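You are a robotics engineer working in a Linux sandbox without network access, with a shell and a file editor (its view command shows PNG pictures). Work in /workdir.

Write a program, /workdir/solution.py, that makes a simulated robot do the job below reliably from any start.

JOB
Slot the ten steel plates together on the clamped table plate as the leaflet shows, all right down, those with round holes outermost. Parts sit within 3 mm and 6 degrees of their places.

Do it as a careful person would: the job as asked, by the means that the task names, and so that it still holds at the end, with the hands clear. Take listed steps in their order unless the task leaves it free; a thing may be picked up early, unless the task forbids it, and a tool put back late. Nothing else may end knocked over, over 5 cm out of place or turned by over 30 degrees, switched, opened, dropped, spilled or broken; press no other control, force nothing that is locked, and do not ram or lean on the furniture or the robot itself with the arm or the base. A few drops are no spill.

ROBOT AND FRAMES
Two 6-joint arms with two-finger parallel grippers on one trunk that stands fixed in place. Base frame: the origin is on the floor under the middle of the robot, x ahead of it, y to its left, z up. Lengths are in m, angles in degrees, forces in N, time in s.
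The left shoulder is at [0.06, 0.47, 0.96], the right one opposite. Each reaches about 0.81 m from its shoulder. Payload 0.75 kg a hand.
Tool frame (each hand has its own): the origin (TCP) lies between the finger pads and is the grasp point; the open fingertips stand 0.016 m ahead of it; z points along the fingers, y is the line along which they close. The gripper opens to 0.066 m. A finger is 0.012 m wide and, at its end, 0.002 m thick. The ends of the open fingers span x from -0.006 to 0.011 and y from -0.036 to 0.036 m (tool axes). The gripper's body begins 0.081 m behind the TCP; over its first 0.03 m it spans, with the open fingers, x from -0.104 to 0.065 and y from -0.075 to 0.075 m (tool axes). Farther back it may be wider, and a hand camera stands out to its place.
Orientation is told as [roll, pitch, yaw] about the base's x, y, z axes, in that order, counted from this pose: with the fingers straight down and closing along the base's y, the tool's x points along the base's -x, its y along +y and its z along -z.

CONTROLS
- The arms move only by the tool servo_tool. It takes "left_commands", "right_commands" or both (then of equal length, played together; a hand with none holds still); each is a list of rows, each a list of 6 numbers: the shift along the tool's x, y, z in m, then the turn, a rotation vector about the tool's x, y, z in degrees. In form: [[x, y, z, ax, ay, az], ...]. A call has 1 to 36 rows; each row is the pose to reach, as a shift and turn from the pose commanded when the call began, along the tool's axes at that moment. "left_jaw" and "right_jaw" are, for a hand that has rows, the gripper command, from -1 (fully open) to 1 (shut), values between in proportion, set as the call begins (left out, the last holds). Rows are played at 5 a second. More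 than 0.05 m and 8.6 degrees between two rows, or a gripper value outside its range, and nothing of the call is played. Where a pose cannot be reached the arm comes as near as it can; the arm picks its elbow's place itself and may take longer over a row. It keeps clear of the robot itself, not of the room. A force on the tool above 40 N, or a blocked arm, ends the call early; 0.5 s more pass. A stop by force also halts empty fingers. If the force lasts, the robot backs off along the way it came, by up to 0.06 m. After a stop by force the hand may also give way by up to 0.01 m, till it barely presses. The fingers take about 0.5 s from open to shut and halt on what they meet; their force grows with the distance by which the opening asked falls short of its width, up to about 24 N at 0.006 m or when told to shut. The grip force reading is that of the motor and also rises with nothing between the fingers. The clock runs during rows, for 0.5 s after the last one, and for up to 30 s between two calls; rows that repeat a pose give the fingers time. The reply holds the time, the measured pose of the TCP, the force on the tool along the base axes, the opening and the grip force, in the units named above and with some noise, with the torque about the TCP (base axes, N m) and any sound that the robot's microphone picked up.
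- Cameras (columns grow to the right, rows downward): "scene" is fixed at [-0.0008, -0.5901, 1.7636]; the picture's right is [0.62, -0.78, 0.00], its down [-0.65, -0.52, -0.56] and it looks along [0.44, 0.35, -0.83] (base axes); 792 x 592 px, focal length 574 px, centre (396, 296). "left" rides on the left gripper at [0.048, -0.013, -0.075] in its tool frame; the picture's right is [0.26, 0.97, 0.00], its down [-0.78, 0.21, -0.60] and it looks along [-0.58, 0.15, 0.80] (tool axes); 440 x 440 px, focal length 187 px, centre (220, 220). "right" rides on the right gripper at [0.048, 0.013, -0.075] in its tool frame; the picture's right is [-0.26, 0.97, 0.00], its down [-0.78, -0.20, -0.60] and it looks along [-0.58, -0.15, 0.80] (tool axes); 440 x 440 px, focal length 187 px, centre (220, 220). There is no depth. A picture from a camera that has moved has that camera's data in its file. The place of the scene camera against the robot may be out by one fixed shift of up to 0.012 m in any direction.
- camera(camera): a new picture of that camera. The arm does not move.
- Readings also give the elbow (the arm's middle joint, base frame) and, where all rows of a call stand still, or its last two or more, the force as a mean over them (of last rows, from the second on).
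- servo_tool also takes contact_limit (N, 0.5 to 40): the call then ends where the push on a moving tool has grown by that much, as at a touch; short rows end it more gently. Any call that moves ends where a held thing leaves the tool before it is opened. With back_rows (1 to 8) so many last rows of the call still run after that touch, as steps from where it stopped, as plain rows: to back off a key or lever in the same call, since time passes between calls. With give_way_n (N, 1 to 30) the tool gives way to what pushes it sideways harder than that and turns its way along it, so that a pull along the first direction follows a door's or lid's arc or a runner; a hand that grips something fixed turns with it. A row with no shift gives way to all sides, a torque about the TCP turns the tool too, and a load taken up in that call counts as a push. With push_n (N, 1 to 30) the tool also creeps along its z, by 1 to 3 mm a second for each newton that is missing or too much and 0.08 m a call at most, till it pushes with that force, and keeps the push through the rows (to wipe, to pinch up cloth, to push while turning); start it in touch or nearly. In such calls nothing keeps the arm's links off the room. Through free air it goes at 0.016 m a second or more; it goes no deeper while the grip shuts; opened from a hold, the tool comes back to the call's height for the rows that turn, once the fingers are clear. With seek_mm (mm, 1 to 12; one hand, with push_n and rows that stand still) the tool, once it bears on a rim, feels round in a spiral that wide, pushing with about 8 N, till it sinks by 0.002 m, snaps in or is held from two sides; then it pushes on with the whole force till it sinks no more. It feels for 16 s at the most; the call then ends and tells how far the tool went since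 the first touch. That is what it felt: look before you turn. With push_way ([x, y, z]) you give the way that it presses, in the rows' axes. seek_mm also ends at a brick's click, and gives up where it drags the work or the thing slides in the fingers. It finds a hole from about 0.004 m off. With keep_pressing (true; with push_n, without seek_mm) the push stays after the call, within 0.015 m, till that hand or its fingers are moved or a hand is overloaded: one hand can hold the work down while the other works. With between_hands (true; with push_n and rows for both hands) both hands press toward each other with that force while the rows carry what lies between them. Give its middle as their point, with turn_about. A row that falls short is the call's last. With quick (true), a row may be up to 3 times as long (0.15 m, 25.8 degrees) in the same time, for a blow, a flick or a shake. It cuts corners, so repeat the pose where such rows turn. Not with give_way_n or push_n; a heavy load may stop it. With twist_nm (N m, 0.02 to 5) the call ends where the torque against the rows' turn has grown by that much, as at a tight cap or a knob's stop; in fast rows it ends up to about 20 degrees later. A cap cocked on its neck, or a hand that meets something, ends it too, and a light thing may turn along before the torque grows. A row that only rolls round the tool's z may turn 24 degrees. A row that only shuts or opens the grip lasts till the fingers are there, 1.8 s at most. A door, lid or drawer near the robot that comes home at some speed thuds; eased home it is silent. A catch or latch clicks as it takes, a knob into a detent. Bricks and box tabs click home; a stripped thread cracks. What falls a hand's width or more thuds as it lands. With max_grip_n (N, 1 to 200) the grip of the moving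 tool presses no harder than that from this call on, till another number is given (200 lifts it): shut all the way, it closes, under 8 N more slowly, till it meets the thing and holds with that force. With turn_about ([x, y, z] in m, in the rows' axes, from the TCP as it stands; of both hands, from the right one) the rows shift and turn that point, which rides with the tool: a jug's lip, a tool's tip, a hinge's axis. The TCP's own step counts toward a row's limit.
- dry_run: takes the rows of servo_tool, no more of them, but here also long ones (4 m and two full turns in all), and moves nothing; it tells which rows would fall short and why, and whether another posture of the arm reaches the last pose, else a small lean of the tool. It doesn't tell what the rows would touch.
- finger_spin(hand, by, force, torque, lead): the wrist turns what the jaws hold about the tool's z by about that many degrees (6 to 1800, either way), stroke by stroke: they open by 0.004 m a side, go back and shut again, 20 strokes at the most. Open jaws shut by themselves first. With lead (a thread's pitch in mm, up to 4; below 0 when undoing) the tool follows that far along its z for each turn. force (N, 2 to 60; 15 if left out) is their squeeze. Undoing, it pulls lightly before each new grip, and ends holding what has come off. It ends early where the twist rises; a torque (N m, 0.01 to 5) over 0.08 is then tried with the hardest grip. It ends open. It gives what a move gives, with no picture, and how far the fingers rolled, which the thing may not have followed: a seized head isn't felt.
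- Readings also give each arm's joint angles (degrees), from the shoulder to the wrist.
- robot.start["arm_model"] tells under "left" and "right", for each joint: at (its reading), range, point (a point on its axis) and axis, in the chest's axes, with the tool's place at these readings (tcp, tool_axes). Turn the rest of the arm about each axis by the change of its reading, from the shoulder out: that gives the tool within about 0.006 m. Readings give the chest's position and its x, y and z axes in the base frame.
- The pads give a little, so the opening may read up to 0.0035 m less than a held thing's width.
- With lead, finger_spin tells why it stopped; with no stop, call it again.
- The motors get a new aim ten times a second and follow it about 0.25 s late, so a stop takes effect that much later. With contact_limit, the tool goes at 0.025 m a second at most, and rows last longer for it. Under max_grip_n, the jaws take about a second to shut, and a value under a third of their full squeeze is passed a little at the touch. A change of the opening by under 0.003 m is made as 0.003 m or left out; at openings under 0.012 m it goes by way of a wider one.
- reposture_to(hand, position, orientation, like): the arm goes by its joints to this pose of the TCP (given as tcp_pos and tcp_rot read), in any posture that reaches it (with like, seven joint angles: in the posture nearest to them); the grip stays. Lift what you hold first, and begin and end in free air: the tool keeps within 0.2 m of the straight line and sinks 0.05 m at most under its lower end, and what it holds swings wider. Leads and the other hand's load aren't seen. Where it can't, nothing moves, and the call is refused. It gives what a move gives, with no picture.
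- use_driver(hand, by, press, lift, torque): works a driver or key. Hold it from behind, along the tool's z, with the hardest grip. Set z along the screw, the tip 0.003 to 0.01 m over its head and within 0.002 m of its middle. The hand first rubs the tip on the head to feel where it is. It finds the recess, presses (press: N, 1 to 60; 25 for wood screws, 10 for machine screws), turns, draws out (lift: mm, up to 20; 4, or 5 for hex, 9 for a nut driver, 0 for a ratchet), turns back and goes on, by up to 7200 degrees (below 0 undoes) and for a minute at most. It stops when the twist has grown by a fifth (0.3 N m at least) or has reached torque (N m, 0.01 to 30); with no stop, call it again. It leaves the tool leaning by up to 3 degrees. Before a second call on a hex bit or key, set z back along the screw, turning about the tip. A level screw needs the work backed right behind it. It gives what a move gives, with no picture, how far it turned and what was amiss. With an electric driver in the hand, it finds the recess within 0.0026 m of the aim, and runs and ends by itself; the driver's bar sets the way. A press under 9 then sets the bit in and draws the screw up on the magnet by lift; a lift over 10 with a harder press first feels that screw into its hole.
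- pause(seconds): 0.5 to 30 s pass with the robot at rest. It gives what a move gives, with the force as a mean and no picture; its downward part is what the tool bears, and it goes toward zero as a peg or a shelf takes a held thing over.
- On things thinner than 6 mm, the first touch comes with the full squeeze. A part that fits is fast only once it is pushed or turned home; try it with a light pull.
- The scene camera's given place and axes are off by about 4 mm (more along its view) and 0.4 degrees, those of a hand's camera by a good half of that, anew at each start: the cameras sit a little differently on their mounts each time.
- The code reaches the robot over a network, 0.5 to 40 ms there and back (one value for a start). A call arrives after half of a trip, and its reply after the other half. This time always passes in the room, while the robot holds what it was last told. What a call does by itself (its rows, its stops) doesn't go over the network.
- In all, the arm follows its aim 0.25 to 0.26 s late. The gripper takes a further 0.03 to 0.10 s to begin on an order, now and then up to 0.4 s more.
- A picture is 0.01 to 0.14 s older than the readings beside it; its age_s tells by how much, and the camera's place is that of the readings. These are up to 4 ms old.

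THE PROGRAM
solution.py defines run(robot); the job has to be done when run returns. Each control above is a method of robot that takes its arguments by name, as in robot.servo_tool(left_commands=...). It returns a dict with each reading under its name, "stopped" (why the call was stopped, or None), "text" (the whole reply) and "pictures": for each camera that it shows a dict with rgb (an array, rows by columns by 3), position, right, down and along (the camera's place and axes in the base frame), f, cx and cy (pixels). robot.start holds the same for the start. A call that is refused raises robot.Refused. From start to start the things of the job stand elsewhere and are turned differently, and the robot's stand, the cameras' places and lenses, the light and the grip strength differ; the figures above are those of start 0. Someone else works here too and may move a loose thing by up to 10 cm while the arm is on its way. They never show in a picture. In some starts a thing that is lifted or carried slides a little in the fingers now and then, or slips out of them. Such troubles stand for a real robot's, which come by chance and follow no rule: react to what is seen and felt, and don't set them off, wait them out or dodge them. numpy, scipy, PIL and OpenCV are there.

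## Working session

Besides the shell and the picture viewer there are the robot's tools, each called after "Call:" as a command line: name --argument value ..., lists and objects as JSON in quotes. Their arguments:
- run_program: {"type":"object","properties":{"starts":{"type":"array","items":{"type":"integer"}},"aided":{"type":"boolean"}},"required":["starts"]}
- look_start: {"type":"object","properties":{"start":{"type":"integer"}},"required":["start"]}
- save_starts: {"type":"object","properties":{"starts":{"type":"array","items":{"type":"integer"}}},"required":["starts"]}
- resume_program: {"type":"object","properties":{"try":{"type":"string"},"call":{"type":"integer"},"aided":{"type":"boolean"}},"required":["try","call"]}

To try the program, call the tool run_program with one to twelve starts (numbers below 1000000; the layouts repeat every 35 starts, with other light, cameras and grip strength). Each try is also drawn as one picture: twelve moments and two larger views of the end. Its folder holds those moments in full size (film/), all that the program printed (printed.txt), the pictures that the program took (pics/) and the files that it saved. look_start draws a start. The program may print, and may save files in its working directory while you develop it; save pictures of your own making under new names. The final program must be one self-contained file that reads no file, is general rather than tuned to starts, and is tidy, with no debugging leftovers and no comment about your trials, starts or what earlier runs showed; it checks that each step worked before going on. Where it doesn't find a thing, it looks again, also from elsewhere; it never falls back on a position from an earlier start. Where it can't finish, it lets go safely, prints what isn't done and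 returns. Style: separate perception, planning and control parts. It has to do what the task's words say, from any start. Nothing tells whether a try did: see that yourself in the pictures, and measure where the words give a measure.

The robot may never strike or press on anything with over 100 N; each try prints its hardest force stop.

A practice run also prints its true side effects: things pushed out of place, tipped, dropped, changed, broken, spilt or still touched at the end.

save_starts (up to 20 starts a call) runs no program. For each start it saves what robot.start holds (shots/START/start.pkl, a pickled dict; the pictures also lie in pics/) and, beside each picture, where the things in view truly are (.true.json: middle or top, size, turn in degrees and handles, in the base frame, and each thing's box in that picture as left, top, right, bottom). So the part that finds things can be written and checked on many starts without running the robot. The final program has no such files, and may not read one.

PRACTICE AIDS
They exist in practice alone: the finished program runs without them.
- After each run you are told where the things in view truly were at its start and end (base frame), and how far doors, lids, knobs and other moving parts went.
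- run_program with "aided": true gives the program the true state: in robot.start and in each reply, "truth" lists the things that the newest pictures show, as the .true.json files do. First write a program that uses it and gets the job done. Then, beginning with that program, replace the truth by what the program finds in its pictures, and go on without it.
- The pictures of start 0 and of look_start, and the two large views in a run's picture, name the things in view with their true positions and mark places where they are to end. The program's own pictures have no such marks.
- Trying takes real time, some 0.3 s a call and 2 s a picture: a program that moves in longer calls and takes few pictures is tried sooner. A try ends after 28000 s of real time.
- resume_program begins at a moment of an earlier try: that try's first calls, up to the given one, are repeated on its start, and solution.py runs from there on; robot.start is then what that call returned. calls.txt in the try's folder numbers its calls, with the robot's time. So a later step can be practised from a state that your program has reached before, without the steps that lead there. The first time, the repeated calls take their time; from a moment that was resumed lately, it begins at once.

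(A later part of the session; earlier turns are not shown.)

```bash
cd /workdir && cat src/d_sight.py src/e_plan.py
```

```text
# ======================================================================================
# Perception: finding the parts, and keeping track of them and of the hands
# ======================================================================================
SEEN, CLEARLY_SEEN = 0.36, 0.48


class Plate(Frame):
    def __init__(self, local, length):
        super().__init__(local, shape=PLATE_SHAPES[length, False])
        self.length, self.holed = length, False
        self.seat, self.parked = None, False

    def set_holed(self, holed):
        self.holed, self.shape = holed, PLATE_SHAPES[self.length, holed]

    def attach(self, parent):
        world = self.world
        self.parent, self.local = parent, inverse(parent.world) @ world if parent else world

    def face(self, place):
        """Of the plate's two like frames, take the one that is turned least from this place."""
        if self.world[:3, 0] @ place[:3, 0] < 0:
            self.local = self.local @ turn('z', 180)

    @property
    def down(self):
        """Whether both ends of the plate are right down in its seat."""
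        corners = [(x, 0, 0) for x in (-self.length / 2, self.length / 2)]
        offsets = apply(inverse(self.seat) @ self.world, corners) - corners
        return np.abs(offsets[:, :2]).max() < 0.0035 and offsets[:, 2].max() < 0.0025

    def overlaps(self, other):
        along, across, _ = np.abs(apply(inverse(other.world) @ self.world, [(0, 0, HEIGHT)])[0])
        return across < 0.015 and along < (self.length + other.length) / 2 - 0.01

    def matches(self, other):
        return self.length == other.length and np.linalg.norm(self.world[:2, 3] - other.world[:2, 3]) < 0.008


def support(views, parts, solids):
    """How well the views show the parts' edges, from 0 to 1."""
    values = np.concatenate([[]] + [Outline(view, part, solids).support() for view in views for part in parts])
    return values.sum() / (len(values) + 5)


def evidence(views, plate, solids):
    """How much speaks for a plate's being in its place, less what speaks against it."""
    return sum((Outline(view, plate, solids).support() - 0.25).sum() for view in views)


def sweep(view, image, centre, span, cell, step, response):
    """Draw an image onto a level plane, turned step by step, and list the peaks of a response: (value, pose)."""
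    camera, size = view.frame.world, int(span / cell)
    lens = np.array([[view.focal, 0, view.centre[0]], [0, view.focal, view.centre[1]], [0, 0, 1]])
    rays = np.dstack([*np.meshgrid(*map(np.arange, view.size)), np.ones_like(image)]) @ (camera[:3, :3] @ np.linalg.inv(lens)).T
    usable = (view.hidden == 0) & (rays[..., 2] < -0.35 * np.linalg.norm(rays, axis=2))
    layers, peaks = np.dstack([image, usable]).astype(np.float32), []
    for yaw in np.arange(0, 180, step):
        plane = pose(centre) @ turn('z', yaw) @ shift(-span / 2, -span / 2)
        warp = lens @ (inverse(camera) @ plane)[:3, [0, 1, 3]] * (cell, cell, 1)
        level = cv2.warpPerspective(layers, warp, (size, size), flags=cv2.WARP_INVERSE_MAP | cv2.INTER_LINEAR)
        values = response(level[..., 0], level[..., 1] > 0.99)
        tops = np.argwhere((values == cv2.dilate(values, np.ones((9, 31)))) & (values > 0.1))
        tops = tops[np.argsort(-values[tuple(tops.T)])[:20]]
        peaks += [(values[row, column], plane @ shift(column * cell, row * cell)) for row, column in tops]
    return peaks


def best_distinct(peaks, alike, count):
    distinct = []
    for _, thing in sorted(peaks, key=lambda peak: -peak[0]):
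        if len(distinct) < count and not any(alike(thing, other) for other in distinct):
            distinct.append(thing)
    return distinct


def box_mean(image, cell, width, height):
    return cv2.blur(image.astype(np.float32), (int(width / cell) | 1, int(height / cell) | 1))


def table_candidates(view):
    """Places at which yellow spots lie like the table plate's clamps."""
    cell = 0.004

    def response(yellow, usable):
        spots = view.saturate(np.maximum(box_mean(yellow, cell, 0.02, 0.02) - box_mean(yellow, cell, 0.05, 0.05), 0) / 3)
        spots = cv2.dilate(spots * (box_mean(usable, cell, 0.05, 0.05) > 0.99), np.ones((3, 3)))
        clamps = np.sort([np.roll(spots, (-round(y / cell), -round(x / cell)), (0, 1)) for x, y in CLAMPS], axis=0)
        return clamps[:3].mean(0) - 2 * np.maximum(box_mean(yellow, cell, 0.14, 0.14), 0)

    yellow = view.image[..., :2].mean(2) - view.image[..., 2]
    peaks = [peak for level in np.arange(0.6, 0.95, 0.04) for peak in sweep(view, yellow, (0.55, 0, level), 1.1, cell, 3, response)]
    return best_distinct(peaks, lambda a, b: np.linalg.norm(difference(a, b) * (1, 1, 1, 0, 0, 0.1)) < 0.06, 6)


def plate_candidates(view, level):
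    """Plates whose top edges would be the thin warm or bright lines in a view."""
    cell, found = 0.002, []
    ahead = view.frame.world[:3, 3] + 0.15 * view.frame.world[:3, 2]
    for length in (LONG, SHORT):
        def response(warmth, usable):
            ridge = np.maximum(warmth - np.maximum(np.roll(warmth, 3, 0), np.roll(warmth, -3, 0)), 0)
            ridge = cv2.dilate(view.saturate(ridge / 4) * cv2.erode(usable.astype(np.uint8), np.ones((7, 1))), np.ones((2, 1)))
            end, reach = box_mean(ridge, cell, 0.024, cell), int((length / 2 + 0.018) / cell)
            return box_mean(ridge, cell, length, cell) - 0.4 * (np.roll(end, reach, 1) + np.roll(end, -reach, 1))

        peaks = sweep(view, 2 * view.image[..., 0] - view.image[..., 2], (*ahead[:2], level + HEIGHT), 0.8, cell, 1.5, response)
        found += best_distinct([(value, Plate(place @ shift(z=-HEIGHT), length)) for value, place in peaks if value > 0.3],
                               Plate.overlaps, 9)
    return found


class Sight:
    """What is known of the table plate, the plates and the hands, kept up to date from pictures."""

    def __init__(self, robot, arms):
        self.robot = robot
        self.hands = {arm: Frame(arm.reading) for arm in arms}
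        self.cameras = {arm: Frame(inverse(arm.reading) @ camera_pose(robot.start['pictures'][arm.hand]), self.hands[arm])
                        for arm in arms}
        self.table, self.plates, self.slotted, self.views = None, [], [], []

    @property
    def parts(self):
        return [self.table] + self.plates

    @property
    def unbraced(self):
        """The long plates that can lean in their slots, since no short one holds them yet."""
        return self.slotted if all(plate.length == LONG for plate in self.slotted) else []

    def update_hands(self):
        for arm, hand in self.hands.items():
            tool, covariance = arm.believed()
            hand.expect(tool, covariance + spread(1.5, 0.6))

    def hand_view(self, arm):
        view = View(self.robot.camera(camera=arm.hand)['pictures'][arm.hand], self.cameras[arm])
        for other, hand in self.hands.items():
            for piece in fingers(other.width) + ([] if other is arm else GRIPPER_BODY):
                view.hide(apply(hand.world, piece), 6 if other is arm else 4)
        return view

    def scene_view(self):
        picture = self.robot.camera(camera='scene')['pictures']['scene']
        return View(picture, Frame(camera_pose(picture)))

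    def find_table(self, view, tilt=0.3):
        """Look for the table plate in a view whose camera may be tilted by so many degrees."""
        found = [(0, None)]
        for place in table_candidates(view):
            table = Frame(place, shape=TABLE_SHAPE)
            table.expect(place, spread((15, 15, 25), (tilt, tilt, 2.5)))
            Fit([view], [table], [table], [table]).search()
            found.append((support([view], [table], [table]), table))
        seen, table = max(found, key=lambda entry: entry[0])
        if seen > 0.45:
            yaw = (np.arctan2(table.local[1, 0], table.local[0, 0]) / DEG + 90) % 180 - 90
            self.table = Frame(pose(table.local[:3, 3]) @ turn('z', yaw), shape=TABLE_SHAPE)
        return self.table

    def register(self, view, hand, parts):
        """Find a hand's true pose from the parts at rest in its picture. A pose far off needs better evidence."""
        expected, covariance = hand.expected, hand.covariance
        Fit([view], parts, [hand], self.parts).search()
        near, seen = hand.local, support([view], parts, self.parts)
        if seen < CLEARLY_SEEN:
            hand.expect(expected, covariance * 6)
            Fit([view], parts, [hand], self.parts).search()
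            if support([view], parts, self.parts) > max(seen + 0.06, CLEARLY_SEEN - 0.04):
                return True
            hand.expect(expected, covariance)
        hand.local = near if seen > 0.3 else expected
        return seen > 0.3

    def locate(self, plate, covariance, guesses=None):
        """Fit a plate to the last pictures, starting from each guess. A later guess has to do clearly better."""
        found = []
        for guess in guesses or [plate.local]:
            plate.expect(guess, covariance)
            Fit(self.views, [plate], [plate], self.parts).search()
            found.append((evidence(self.views, plate, self.parts) - 2 * bool(found), guess, plate.local))
        _, plate.expected, plate.local = max(found, key=lambda entry: entry[0])

    def glance(self, arm, plate, covariance, guesses=None):
        """Find a held plate from its own hand's camera alone."""
        self.update_hands()
        self.views = [self.hand_view(arm)]
        self.locate(plate, covariance, guesses)

    def look(self, arms, plate=None, covariance=None, guesses=None, steady=False):
        """Place these hands' cameras against the parts at rest, and find one plate. Returns how well it shows."""
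        self.update_hands()
        resting = [part for part in self.parts if steady or part is not plate]
        views = {arm: self.hand_view(arm) for arm in arms}
        arms = [arm for arm in arms if self.register(views[arm], self.hands[arm], resting)]
        self.views, free = [views[arm] for arm in arms], [self.hands[arm] for arm in arms]
        if not arms:
            return 0
        for other in self.unbraced:
            if other is not plate and support(self.views, [other], self.parts) < SEEN:
                self.examine(other)
        if plate:
            self.locate(plate, covariance, guesses)
        fit = Fit(self.views, self.parts, free + [plate] * bool(plate), self.parts)
        fit.refine((2, 1.5, 1.5))
        for k, arm in enumerate(arms):
            doubt = max(CLEARLY_SEEN - support([self.views[k]], self.parts, self.parts), 0) * 10
            own = fit.covariance[6 * k:6 * k + 6, 6 * k:6 * k + 6]
            arm.error.add(arm.reading, arm.load, free[k].local, own + spread(2 * doubt, 0.7 * doubt))
        return min(support([view], [plate] if plate else resting, self.parts) for view in self.views)

    def examine(self, plate):
        """Find in the last pictures whether a slotted plate sits well, leans (long) or stands proud (short)."""
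        def score(state):
            plate.local = plate.seat @ state
            return evidence(self.views, plate, self.parts)

        if plate.length == LONG:
            faults = [turn('x', way * lean) for way in (-1, 1) for lean in np.arange(6.5, 13, 1.5)]
        else:
            faults = [shift(z=height) @ turn('y', slant) for height in np.arange(0.002, 0.0201, 0.002)
                      for slant in np.array([-1, -0.5, 0, 0.5, 1]) * height / 0.075 / DEG]
            faults = [fault for fault in faults if apply(fault, [(-0.085, 0, 0), (0.085, 0, 0)])[:, 2].max() > 0.003]
        states, top = [np.eye(4)] + faults, (0, 0, HEIGHT)
        so_far = min(states, key=lambda state: np.linalg.norm(apply(plate.seat @ state, top) - apply(plate.world, top)))
        best = max(states, key=score)
        score(best if score(best) > score(so_far) + 3 else so_far)

    def finds_in(self, plate, seat):
        """Whether the last pictures show a plate in this seat."""
        plate.local = plate.seat = seat
        self.examine(plate)
        usual = support(self.views, [self.table] + self.slotted, self.parts)
        return support(self.views, [plate], self.parts) > max(0.8 * usual, SEEN)


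class Survey:
    """Finds the plates that stand loose, from several pictures of the hands' cameras."""
    COUNTS = {LONG: len(LONG_SEATS), SHORT: len(SHORT_SEATS)}

    def __init__(self, sight, may_lean):
        self.sight, self.known, self.may_lean = sight, list(sight.plates), may_lean
        self.views, self.guesses, self.found = [], [], []

    def add_view(self, arm):
        sight = self.sight
        if not sight.look([arm]):
            return
        view, hand = sight.views[0], Frame(sight.hands[arm].local)
        hand.expected, hand.covariance = sight.hands[arm].expected, sight.hands[arm].covariance
        view.frame = Frame(sight.cameras[arm].local, hand)
        self.views.append(view)
        level = np.median([plate.world[2, 3] for plate in self.found] or sight.table.world[2, 3] - TAB_DEPTH)
        for plate in plate_candidates(view, level):
            if not any(map(plate.overlaps, self.known)) and not any(map(plate.matches, self.found)):
                plate.expect(plate.local, spread((7, 3, 3), (0.7, 0.3, 1.0)))
                Fit([view], [plate], [plate], self.solids(plate)).search()
                self.guesses.append(plate)
        view.maps.clear()
        for _ in range(2):
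            self.choose()
            Fit(self.views, sight.parts, [view.frame.parent for view in self.views] + self.found, sight.parts).refine()

    def solids(self, plate):
        return [plate] + [other for other in self.sight.plates if not plate.overlaps(other)]

    def refit(self, plate):
        """Fit a guess to all pictures; it may be off by a slot, or lean. Returns its evidence and support."""
        def score(place):
            plate.local = place
            return evidence(self.views, plate, self.solids(plate))

        def seen(place):
            plate.local = place
            return support(self.views, [plate], self.solids(plate))

        def fitted(place, degrees):
            plate.expect(place, about((0, 0, HEIGHT), spread(5, degrees)))
            Fit(self.views, [plate], [plate], self.solids(plate)).refine((3, 2, 1.5))
            return plate.local

        yaw = np.arctan2(plate.local[1, 0], plate.local[0, 0]) / DEG
        upright = pose(apply(plate.local, (0, 0, HEIGHT))) @ turn('z', yaw) @ shift(z=-HEIGHT)
        best = fitted(max((upright @ shift(count * PITCH) for count in (0, -1, 1)), key=score), (0.7, 0.2, 1))
        if self.may_lean and 0.25 < seen(best) < 0.55:
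            leans = [best @ shift(z=HEIGHT) @ turn('x', lean) @ shift(z=-HEIGHT) for lean in (-9, -5, 5, 9)]
            leaning = fitted(max(leans, key=score), (3, 2, 2))
            if seen(leaning) > seen(best) + 0.08:
                best = leaning
        return score(best), seen(best)

    def choose(self):
        """Keep as many guesses as there are plates: those that all pictures together bear out best."""
        fits = [(plate, *self.refit(plate)) for plate in self.guesses]
        self.guesses = [plate for plate, value, _ in fits if value > 0]
        by_chance = np.clip(0.35 - 0.005 * len(self.views), 0.28, 0.33)
        ranked = [(value, plate) for plate, value, seen in fits if value > 10 and seen > by_chance]
        chosen = self.known + best_distinct(ranked, Plate.overlaps, len(ranked))
        self.sight.plates = [plate for length, count in self.COUNTS.items()
                             for plate in [plate for plate in chosen if plate.length == length][:count]]
        self.found = [plate for plate in self.sight.plates if plate not in self.known]

    def holes(self, plate):
        """How well the pictures show round holes in a plate."""
        plate.set_holed(True)
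        seen = []
        for view in self.views:
            eye = apply(inverse(plate.world), view.frame.world[:3, 3])
            if abs(eye[1]) > 0.3 * np.linalg.norm(eye):
                outline = Outline(view, plate, self.sight.parts, 1.5)
                seen += list(outline.support()[plate.shape.loop[outline.index] > 0])
        return sum(seen) / (len(seen) + 10)

    def complete(self):
        """Whether all plates are found in two pictures each, and the holed ones clearly told from the rest."""
        sight, clear = self.sight, True
        for length, count in self.COUNTS.items():
            plates = [plate for plate in sight.plates if plate.length == length]
            holes = [self.holes(plate) if plate in self.found else float(plate.holed) for plate in plates]
            plain, holed = sorted([0] * 3 + holes)[-3:-1]
            for plate, seen in zip(plates, holes):
                plate.set_holed(seen >= max(holed, 0.22))
            clear &= len(plates) == count and holed > max(1.4 * plain, 0.22)
        return clear and all(sum(support([view], [plate], sight.parts) > SEEN for view in self.views) >= 2 for plate in self.found)


# ======================================================================================
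# Planning: grips, tilts and places. A hand leans along the plate, toward its shoulder
# ======================================================================================
UP = np.array([0.0, 0.0, 1.0])
GRIP_DEPTH, FORK = 0.004, 0.013


def skin(corners, step):
    """Points all over the surface of a convex solid."""
    points = []
    for a, b, c in corners[ConvexHull(corners).simplices]:
        count = int(max(np.linalg.norm(b - a), np.linalg.norm(c - a)) / step) + 1
        points += [a + (b - a) * i / count + (c - a) * j / count for i in range(count + 1) for j in range(count + 1 - i)]
    points = np.array(points)
    return points[np.unique(np.round(points / step), axis=0, return_index=True)[1]]


FINGER_SKIN = skin(FINGER, 0.003)
BODY_SKIN = np.vstack([skin(piece, 0.008) for piece in GRIPPER_BODY])


def gripper_skin(tool, width):
    return apply(tool, np.vstack([(FINGER_SKIN + (0, width / 2, 0)) * (1, side, 1) for side in (-1, 1)] + [BODY_SKIN]))


def clearance(points, plates):
    """How far the points stay from the plates."""
    gaps = [np.abs(apply(inverse(plate.world), points) - (0, 0, HEIGHT / 2)) - (plate.length / 2, THICK / 2, HEIGHT / 2)
            for plate in plates]
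    return min([np.linalg.norm(np.maximum(gap, 0), axis=1).min() for gap in gaps] + [1.0])


def leaning(lean):
    """The tool leaning in a plate's plane, its camera on the upper side."""
    return turn('y', lean) @ turn('z', 180 * (lean < 0)) @ FINGERS_DOWN


def grip_pose(offset, lean, depth=GRIP_DEPTH):
    """The tool on a plate's top edge."""
    return shift(offset, 0, HEIGHT - depth) @ leaning(lean)


def way_to(arm, place):
    """Toward which end of a plate the arm's shoulder lies: 1 or -1."""
    return np.sign(apply(inverse(place), arm.kinematics.shoulder)[0])


def least_tilt(arm, tool_at, start=0, bend=BENT):
    """The least tilt at which the arm reaches tool_at(tilt)."""
    for tilt in np.arange(start, 45, 0.5):
        if arm.reaches(tool_at(tilt), bend):
            return tilt
    raise Trouble('a place is out of the %s arm\'s reach' % arm.hand)


def braced_tilt(arm, tool_at):
    """The tilt at which the arm reaches tool_at(tilt) with its shoulder as it stands."""
    shoulder, low, high = arm.angles[1], -20.0, 40.0
    for _ in range(16):
        tilt = (low + high) / 2
        low, high = (tilt, high) if arm.bends(tool_at(tilt))[0] > shoulder else (low, tilt)
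    return high


def wrist_pose(arm, tool_at, lean):
    """The pose tool_at(lean, tilt), near this lean, that the arm reaches with its shoulder and elbow as they stand."""
    angles = np.array([lean, braced_tilt(arm, lambda tilt: tool_at(lean, tilt))])
    for _ in range(4):
        here, *beside = [arm.bends(tool_at(*(angles + step))) for step in ((0, 0), (0.5, 0), (0, 0.5))]
        slopes = (np.array(beside) - here).T / 0.5
        angles += np.clip(np.linalg.lstsq(slopes, arm.angles[[SHOULDER, ELBOW]] - here, rcond=None)[0], -3, 3)
    return tool_at(*angles)


def tilting(arm, place, pivot=0.0):
    """A function that gives a plate's place tilted toward the arm's shoulder, about a line at the pivot's height."""
    side = np.sign(apply(inverse(place), arm.kinematics.shoulder)[1])
    return lambda tilt: place @ shift(z=pivot) @ turn('x', -side * tilt) @ shift(z=-pivot)


def in_reach(arm, place, grip, start=0, bend=BENT, pivot=0.0):
    """The place of a plate held by this grip, tilted as far as the reach calls for."""
    tilted = tilting(arm, place, pivot)
    return tilted(least_tilt(arm, lambda tilt: tilted(tilt) @ grip, start, bend))


def choose_lean(arm, place, offset, leans):
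    """The first of these leans at which the arm takes a plate and lifts it without wringing its wrist."""
    for lean in np.sign(offset) * np.array(leans):
        grip = grip_pose(offset, lean)
        tools = [in_reach(arm, shift(z=height) @ place, grip) @ grip for height in (0, 0.09)]
        if all(arm.at_ease(tool) and abs(arm.kinematics.posture(tool)[3]) < 73 * DEG for tool in tools):
            return lean
    raise Trouble('the %s hand has no good grip on a plate' % arm.hand)


def seats_in_order(table):
    """The places with the length of their plate and whether it is holed, in the leaflet's order."""
    long = [table @ shift(x) @ turn('z', 90) for x in LONG_SEATS]
    short = [table @ shift(0, y) for y in SHORT_SEATS]
    return ([(long[k], LONG, k in (0, 3)) for k in (2, 1, 3, 0)]
            + [(short[k], SHORT, k in (0, 5)) for k in (1, 4, 3, 2, 0, 5)])


def tilt_of(place):
    return np.arcsin(-place[2, 1]) / DEG


def perched(seat, tilt, across, height):
    """A long plate tilted toward the seat's y, with the low edge of its tabs at this place over the slots."""
    return seat @ shift(0, across, height) @ turn('x', -tilt) @ shift(0, -THICK / 2, TAB_DEPTH)


TAB_EDGES = np.array([(x, THICK / 2, -TAB_DEPTH) for x in (-TAB_AT, TAB_AT)])


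def tab_edges(place, seat):
    """Where the low edges of a long plate's two tabs lie in the seat's frame."""
    return apply(inverse(seat) @ place, TAB_EDGES)


def standing(place, seat):
    """Where a long plate that rests tilted on the table plate comes to stand when it is pushed upright."""
    edges = tab_edges(place, seat)
    run = edges[1] - edges[0]
    return perched(seat @ shift(*edges.mean(0)[:2]) @ turn('z', np.arctan2(run[1], run[0]) / DEG), 0, 0, 0)


def fork_tip(place, offset, lean, across, depth):
    """The place for the tip of the finger on a plate's y side, that far from the plate's middle and below its top."""
    return place @ shift(offset - 0.016 * np.sin(lean * DEG), across, HEIGHT - depth)


def fork_pose(tip, lean, tilt):
    return tip @ turn('x', -tilt) @ shift(0, -FORK / 2) @ leaning(lean) @ shift(z=-0.016)


def watching(target, heading, pitch, distance):
    """A tool pose from which the hand's camera sees a point past the open fingers."""
    return pose(target) @ turn('z', heading) @ turn('y', -pitch) @ FINGERS_DOWN @ shift(-0.015, 0, -distance)


def watch_pose(arm, seat, tool, plate):
    """A near pose for this arm to see a plate's face from, all the way from the other hand's tool pose to its seat."""
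    target = apply(seat, (-0.02 * np.sign(inverse(plate.local)[0, 3]), 0, HEIGHT / 2))
    normal = seat[:3, 1] * np.sign(seat[:3, 1] @ (target - arm.kinematics.shoulder))
    face = np.arctan2(normal[1], normal[0]) / DEG
    aside = np.sign(np.cross(normal, target - arm.kinematics.shoulder)[2])
    busy = np.vstack([gripper_skin(tool, 0.03)[::3], apply(tool @ plate.local, plate.shape.points[::20])])
    busy = cKDTree(np.vstack([busy, busy - UP * 0.04, busy - UP * 0.08]))
    for distance in np.arange(0.13, 0.35, 0.02):
        for swerve, pitch in ((25, 40), (35, 35), (10, 45), (35, 45), (45, 45)):
            tool = watching(target, face + aside * swerve, pitch, distance)
            if arm.at_ease(tool) and busy.query(gripper_skin(tool, OPEN)[::3], distance_upper_bound=0.1)[0].min() > 0.04:
                return tool
    raise Trouble('no place for the %s hand to watch from' % arm.hand)


def rest_pose(arm):
    """In front of the arm's shoulder, out of the other hand's way."""
    return pose(arm.kinematics.shoulder + (0.34, -0.17 * arm.side, 0.04)) @ turn('z', -30 * arm.side) @ FINGERS_DOWN


def aside_pose(arm):
    """Out of the scene camera's way."""
    return pose(arm.kinematics.shoulder + (0.23, 0.24 * arm.side, 0.11)) @ turn('z', 45 * arm.side) @ FINGERS_DOWN


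# Where to look for plates: ahead of the table plate and to the arm's side of it, heading inward, pitch
FIRST_LOOKS = [(0, 0.09, 0, 20), (0, 0.24, 0, 38), (0, 0.33, 55, 35), (0, 0.27, -40, 32)]
FURTHER_LOOKS = [[(0, 0.28, 25, 25), (0, 0.36, 75, 40), (-0.03, 0.3, -55, 30)],
                 [(-0.12, 0.1, 0, 15), (-0.1, 0.3, 0, 15), (0, 0.46, 0, 25), (0.06, 0.3, 10, 35)]]


def survey_poses(arm, table, looks):
    tools = [watching(table[:3, 3] + (ahead, arm.side * aside, 0.03), -arm.side * heading, pitch, 0.19)
             for ahead, aside, heading, pitch in looks]
    return [tool for tool in tools if arm.at_ease(tool)]


def overlook_pose(arm, table):
    """A pose from which the hand's camera sees the grid from the arm's own side."""
    return watching(table[:3, 3] + (0, arm.side * 0.06, 0.03), -arm.side * 50, 28, 0.17)
```

```bash
cd /workdir && cat src/f_job.py
```

```text
# ======================================================================================
# Control: a hand at work on a plate, with the other hand's camera looking on
# ======================================================================================
class Hand:
    CARRY, GAP = 0.085, 0.020
    PERCH, MOST_SLIDE = 14, 0.009

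    def __init__(self, arm, sight):
        self.arm, self.sight = arm, sight
        self.helper = None
        self.plate, self.origin = None, None
        self.pads = np.eye(4)
        self.watching = False

    # ---- seeing -----------------------------------------------------------------------
    @property
    def place(self):
        return self.arm.tool @ self.plate.local

    @property
    def grip(self):
        return inverse(self.plate.local)

    @property
    def holding(self):
        return bool(self.plate) and 0.002 < self.arm.width < 0.006

    def watch(self, seat):
        self.arm.swing(watch_pose(self.arm, seat, self.helper.arm.tool, self.helper.plate))
        self.watching = True

    def overlook(self):
        self.arm.swing(overlook_pose(self.arm, self.sight.table.world))
        self.watching = True

    def rest(self):
        if np.linalg.norm(difference(self.arm.tool, rest_pose(self.arm))[:3]) > 0.04:
            self.arm.swing(rest_pose(self.arm))
        if self.arm.width < OPEN - 0.005:
            self.arm.set_jaw(OPEN)
        self.watching = False

    @property
    def eyes(self):
        return [self.arm] + [self.helper.arm] * self.helper.watching

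    def pinched(self, local):
        """A plate's place in the hand, laid flat between the pads."""
        pad = apply(inverse(local), PAD) * (1, 0, 1)
        swing = Rotation.align_vectors([(0, np.sign(local[1, 1]), 0)], [local[:3, 1]])[0].as_matrix()
        return pose(apply(self.pads, PAD), swing @ local[:3, :3]) @ pose(-pad)

    def see_held(self):
        """Measure how the plate lies in the fingers; it may have slid."""
        plate, before = self.plate, self.pinched(self.plate.local)
        pad, results = apply(inverse(before), PAD), []
        for mm, degrees in (((2, 1.2, 2), (0.7, 1.5, 0.6)), ((8, 1.2, 6), (0.7, 10, 0.6)), ((5, 2, 5), (6, 5, 2))):
            plate.local = before
            seen = self.sight.look(self.eyes, plate, about(pad, spread(mm, degrees)))
            results.append((seen - 0.03 * len(results), plate.local))
            if seen > CLEARLY_SEEN:
                break
        seen, plate.local = max(results, key=lambda result: result[0])
        if seen < SEEN:
            plate.local = before
            raise Trouble('the plate is not seen in the %s hand' % self.arm.hand)

    def slide_since(self, before):
        """How far the plate has slid down in the fingers from this place in them, as their own camera shows it."""
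        plate, pad = self.plate, apply(inverse(before), PAD)
        guesses = [before @ pose(pad) @ turn('y', -np.sign(pad[0]) * droop) @ pose(-pad) @ shift(z=-slide)
                   for slide, droop in ((0, 0), (0.012, 6), (0.012, 28))]
        self.sight.glance(self.arm, plate, about(pad, spread((2, 0.2, 3), (0.4, 3, 0.4))), guesses)
        slide, plate.local = apply(self.grip, PAD)[2] - pad[2], before
        return slide

    def see_standing(self, plate, mm, degrees, guesses=None):
        return self.sight.look(self.eyes, plate, spread(mm, degrees), guesses)

    def see_leaning(self, plate, upright):
        """Find a long plate that stands in this place or leans from it."""
        foot = shift(0, THICK / 2, -TAB_DEPTH)
        guesses = [upright @ foot @ turn('x', -tilt) @ inverse(foot) for tilt in (0, 7, 14, -8)]
        if self.see_standing(plate, (1.5, 1.5, 2.5), (2.5, 1.5, 1), guesses) < SEEN:
            raise Trouble('a long plate got away from the fingers')

    def see_parked(self, plate):
        return self.see_standing(plate, (1, 3, 2), (0.5, 1, 1.5)) > SEEN

    # ---- moving a held plate ----------------------------------------------------------
    def loads(self, support=0.0):
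        """The plate's weight, less what it rests on bears."""
        return [((support - self.plate.shape.weight) * UP, apply(self.plate.local, (0, 0, HEIGHT / 2)))]

    def bring(self, *places, support=0.0, touching=False, **options):
        self.arm.move(*[place @ self.grip for place in places], loads=self.loads(support),
                      free=not (support or touching), **options)

    def braced(self, place_at):
        """The place_at(tilt) that the arm reaches with its shoulder at rest."""
        return place_at(braced_tilt(self.arm, lambda tilt: place_at(tilt) @ self.grip))

    def steer(self, place_at, speed=0.02, **options):
        """Move a long plate with the shoulder at rest, since it cannot lift it this far out. The tilt gives way."""
        self.bring(self.braced(place_at), speed=speed, resting=[SHOULDER], **options)

    def offsets(self, place):
        """How far the plate's lower corners are from where they would be in this place: along, across, up."""
        corners = [(x, 0, 0) for x in (-0.075, 0.075)]
        return apply(inverse(place) @ self.place, corners) - corners

    def carry(self, place, tilt=0, bend=BENT):
        """Lift the plate out and carry it over the others to above this place."""
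        arm, start, table = self.arm, self.place, self.sight.table.world
        in_grid = self.plate.length == SHORT and abs(difference(table, start)[1]) < TABLE_SIZE[1] / 2
        rubbing = in_grid and not arm.can_raise(self.loads(-3))
        strong = self.plate.length == SHORT or arm.can_raise(self.loads())
        top = table[2, 3] + self.CARRY if strong else self.origin[2, 3] + HEIGHT + TAB_DEPTH + 0.014

        def raised(spot, height):
            return shift(z=height - spot[2, 3]) @ spot

        for height, speed in ((min(start[2, 3] + 0.032, top), 0.04), (top, 0.1)):
            if strong and not rubbing:
                self.bring(in_reach(arm, raised(start, height), self.grip), speed=speed, touching=height < top)
            else:
                self.steer(tilting(arm, raised(start, height), rubbing * HEIGHT / 2), 0.04, touching=True)
            if np.linalg.norm(difference(self.origin, start)[:3]) < 0.012:
                self.check_grip(start)
        if strong:
            self.bring(in_reach(arm, raised(place, top), self.grip, tilt, bend), speed=0.12)
        else:
            for spot in (between(start, place, 0.5), place):
                self.steer(tilting(arm, raised(spot, top)), 0.12, touching=True)

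    def check_grip(self, start):
        """A plate that has slid to the fingertips is not carried off: it is lowered to where it stood and let go."""
        plate, slide = self.plate, self.slide_since(self.plate.local)
        if slide > self.MOST_SLIDE:
            self.bring(shift(z=0.6 * slide) @ start, speed=0.03, support=plate.shape.weight)
            self.let_go()
            plate.local = self.origin
            self.withdraw(plate)
            raise Trouble('a plate slid in the %s hand' % self.arm.hand)

    def show(self, seat):
        if not self.helper.watching:
            self.helper.watch(seat)
        self.see_held()
        self.pads = shift(0, apply(self.plate.local, apply(self.grip, PAD) * (1, 0, 1))[1], 0)

    # ---- taking and letting go --------------------------------------------------------
    def reach_for(self, plate, grip):
        """Bring the open fingers down astride a plate's top edge."""
        arm, grip = self.arm, grip @ inverse(self.pads)
        bend, pivot = (WELL_BENT, HEIGHT / 2) if plate.parked else (BENT, 0)

        def above(height):
            return in_reach(arm, shift(z=height) @ plate.world, grip, 0, bend, pivot) @ grip

        if np.linalg.norm(difference(arm.tool, above(0.09))[3:]) > 45 * DEG:
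            arm.swing(above(0.11))
        arm.move(above(0.09), above(0.04), speed=0.15, jaw=self.GAP)
        for height in (0.02, 0.0):
            if self.sight.look([arm], plate, spread(1.0, 0.5), steady=True) < SEEN:
                raise Trouble('the plate is not where it was')
            arm.move(above(height), speed=0.04)
        for _ in range(5):
            if abs(arm.tool[2, 3] - above(0)[2, 3]) > 0.003:
                arm.nudge(above(0))

    def close_on(self, plate):
        self.arm.set_jaw(0)
        if not 0.002 < self.arm.width < 0.006:
            self.arm.set_jaw(self.GAP)
            raise Trouble('the %s hand did not get hold of the plate' % self.arm.hand)
        self.sight.update_hands()
        plate.attach(self.sight.hands[self.arm])
        plate.local = self.pinched(plate.local)
        self.plate = plate

    def take(self, plate, grip):
        self.reach_for(plate, grip)
        self.origin = plate.world
        self.close_on(plate)
        self.sight.glance(self.arm, plate, about(apply(self.grip, PAD), spread((0.3, 1.5, 0.3), (0.5, 0.2, 0.5))))

    def let_go(self):
        self.sight.update_hands()
        self.plate.attach(None)
        self.plate = None
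        self.arm.set_jaw(FORK)
        self.arm.loads = []

    def rise(self, place, height, **options):
        """Raise the empty hand, tilting it about a plate's place if the reach calls for it."""
        grip = inverse(place) @ self.arm.tool
        self.arm.move(in_reach(self.arm, shift(z=height) @ place, grip, 0, STRETCHED) @ grip, **options)

    def withdraw(self, plate):
        self.rise(plate.world, 0.04, speed=0.04, jaw=self.GAP - 0.003)

    def leave(self, place):
        self.helper.rest()
        self.rise(place, 0.05)

    def retreat(self):
        """Draw the empty hand up out of whatever it is in, and back."""
        tool = self.arm.tool
        height = self.sight.table.world[2, 3] + 0.14 - tool[2, 3] if self.sight.table else 0
        if height > 0:
            heading = np.arctan2(tool[1, 1], tool[0, 1]) / DEG + 90
            self.rise(pose(tool[:3, 3]) @ turn('z', heading), height, speed=0.04)
        self.rest()

    def put_back(self):
        """Stand the plate where it was taken from, or, failing that, on whatever is under it."""
        plate = self.plate
        try:
            self.helper.rest()
            self.carry(self.origin)
            if plate.parked:
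                self.show(self.origin)
                return self.park(self.origin)
            self.lower_into_rack()
        except Trouble:
            if self.plate:
                down = shift(z=min(self.sight.table.world[2, 3] - self.place[2, 3], 0))
                with suppress(Trouble):
                    self.arm.send([down @ self.arm.command], contact_limit=8)
        if self.plate:
            self.let_go()
            self.withdraw(plate)

    def lower_into_rack(self):
        for _ in range(3):
            hover = in_reach(self.arm, shift(z=0.018) @ self.origin, self.grip)
            self.bring(hover, speed=0.04)
            self.see_held()
            self.align(hover, (0.003, 0.0008, 0.003))
            self.bring(in_reach(self.arm, self.origin, self.grip), speed=0.02, support=self.plate.shape.weight)
            if self.offsets(self.origin)[:, 2].max() < 0.005:
                return

    # ---- long plates ------------------------------------------------------------------
    def set_down(self, spot, across, bend):
        """Stand a long plate on the low edges of its tabs, tilted toward the robot."""
        def hovering(tilt):
            return perched(spot, tilt, 0, 0.016)

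        tilt = least_tilt(self.arm, lambda tilt: hovering(tilt) @ self.grip, self.PERCH, bend)
        if self.arm.bends(hovering(tilt) @ self.grip)[0] > self.arm.angles[1]:
            self.bring(hovering(tilt), speed=0.04)
        else:
            self.steer(hovering, 0.04)
        self.see_held()
        self.steer(lambda tilt: perched(spot, tilt, across, 0.006))
        self.creep(spot, across, 0.006)
        self.steer(lambda tilt: perched(spot, tilt, across, 0), support=self.plate.shape.weight)

    def tabs_in(self, seat):
        edges = tab_edges(self.place, seat)
        return edges[:, 2].max() < -0.0018 and np.abs(edges[:, 1]).max() < 0.004

    def creep(self, seat, across, height=None):
        """Edge the tabs' low edges to this far across their slots: at a height, or sliding on what bears them."""
        for _ in range(8):
            edges = tab_edges(self.place, seat)
            level = height or edges[:, 2].mean() - 0.0001
            miss = edges - TAB_EDGES * (1, 0, 0) - (0, across, level)
            if (np.abs(miss) < (0.0006, 0.0006, 0.003)).all() or edges[:, 2].max() < -0.003:
                return
            self.arm.nudge(self.braced(lambda tilt: perched(seat, tilt, across, level)) @ self.grip)

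    def drag_in(self, seat):
        """Draw the tabs across their slots until both have dropped in."""
        for attempt in range(8):
            edges = tab_edges(self.place, seat)
            if edges[:, 1].max() > 0.0027 or abs(edges[:, 0].mean()) > 0.0013 or attempt % 3 == 2:
                self.creep(seat, 0.0)
            self.creep(seat, 0.0026)
            across = np.clip(tab_edges(self.place, seat)[:, 1].mean(), 0.001, 0.003)
            self.steer(lambda tilt: perched(seat, tilt, across, -0.0035), support=self.plate.shape.weight + 1)
            self.see_held()
            if self.tabs_in(seat):
                return
        raise Trouble('the tabs of a long plate did not go into their slots')

    def fork(self, tips, lean, speed=0.015):
        """Move the open fingers astride a long plate. Shoulder and elbow rest, as they are too coarse for this."""
        tools = [wrist_pose(self.arm, lambda *angles: fork_pose(tip, *angles) @ inverse(self.pads), lean) for tip in tips]
        self.arm.move(*tools, speed=speed, free=False, resting=[SHOULDER, ELBOW])

    def stand_up(self, plate, offset, lean, loose=False):
        """Push a leaning plate upright with the open fingers: it sinks into its slots or, if loose, stands free."""
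        across = 0.002 + 0.001 * loose if tilt_of(plate.world) > 0 else 0.006
        for _ in range(5):
            upright = standing(plate.world, plate.seat) if loose else plate.seat
            self.fork([fork_tip(upright, offset, lean, across, 0.015)], lean)
            self.see_leaning(plate, upright)
            if abs(tilt_of(plate.world)) < 2.7:
                break
            across -= 0.0005 * tilt_of(plate.world)

    def shift_grip(self, old, new, lean):
        """Stand a long plate free on its tabs, pass the open fingers along it and take it again near its end."""
        plate = self.plate
        self.let_go()
        self.stand_up(plate, old, lean, loose=True)
        self.arm.set_jaw(self.GAP)
        upright = standing(plate.world, plate.seat)
        way = np.linspace((old, 0.005, 0.015), (new, 0.008, 0.021), 5)
        self.fork([fork_tip(upright, offset, lean, across, depth) for offset, across, depth in way], lean, 0.03)
        self.see_leaning(plate, upright)
        self.close_on(plate)

    def slide_home(self, seat):
        """Line a long plate up with its seat, clear of the clamps, and slide it along on its tabs."""
        self.see_held()
        for along in tab_edges(self.place, seat)[:, 0].mean() * np.array([1, 0.7, 0.4, 0.07]):
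            spot = seat @ shift(along)
            self.steer(lambda tilt: perched(spot, tilt, 0.001, 0), support=self.plate.shape.weight)
            edges = tab_edges(self.place, spot)
            if abs(edges[:, 0].mean()) > 0.012:
                raise Trouble('a long plate does not slide')
            if edges[:, 1].min() < -0.002:
                self.creep(spot, 0.001)
        self.see_held()

    # ---- short plates -----------------------------------------------------------------
    def align(self, place, tolerance):
        for _ in range(5):
            self.bring(place, speed=0.025)
            if (np.abs(self.offsets(place)) < tolerance).all():
                break

    def pass_level(self, place, level, tolerance):
        """Lower the plate past a level at which edges meet, gently enough to leave the grip as it is."""
        for _ in range(5):
            above = shift(z=level + 0.013) @ place
            if self.place[2, 3] < above[2, 3] and not self.arm.can_raise(self.loads(-3)):
                self.steer(tilting(self.arm, above, HEIGHT / 2), 0.04, touching=True)
            else:
                self.bring(above, speed=0.04, touching=True)
            self.see_held()
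            self.align(shift(z=level + 0.005) @ place, tolerance)
            self.bring(shift(z=level - 0.005) @ place, speed=0.015, support=0.5)
            self.see_held()
            if self.offsets(place)[:, 2].max() > level - 0.002:
                self.bring(shift(z=level - 0.007) @ place, speed=0.015, support=self.plate.shape.weight)
                self.see_held()
            if self.offsets(place)[:, 2].max() < level - 0.002:
                return
        raise Trouble('a short plate did not go down')

    def release_height(self, place):
        others = [plate for plate in self.sight.plates if plate is not self.plate]
        return next(height for height in np.arange(0, 0.05, 0.002)
                    if clearance(gripper_skin(shift(z=height) @ place @ self.grip, FORK), others) > 0.003)

    def park(self, station):
        """Hang a short plate across the long ones, between their slots."""
        place = in_reach(self.arm, station, self.grip, 0, WELL_BENT, HEIGHT / 2)
        self.pass_level(place, HEIGHT / 2, (0.0008, 0.003, 0.003))
        self.bring(shift(z=self.release_height(place)) @ place, speed=0.02, support=self.plate.shape.weight / 2)
        plate, aside = self.plate, apply(inverse(station) @ self.place, (0, 0, HEIGHT / 2))[1]
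        self.let_go()
        plate.local, plate.parked = station @ shift(0, aside, 0), True
        self.withdraw(plate)
        self.see_parked(plate)

    def slot_in(self, seat):
        """Lower a short plate into the long ones' slots, as far as the fingers have room."""
        for level in (HEIGHT, HEIGHT / 2):
            self.pass_level(seat, level, (0.0008, 0.0008, 0.003))
        self.bring(shift(z=self.release_height(seat)) @ seat, speed=0.02, support=self.plate.shape.weight / 2)

    def push_down(self, plate, offset, lean):
        """Take a short plate that sticks in its slots by the very edge and push it home."""
        self.take(plate, grip_pose(offset, lean, -0.004))
        self.bring(plate.seat, speed=0.02, support=plate.shape.weight + 8)
        self.let_go()
```

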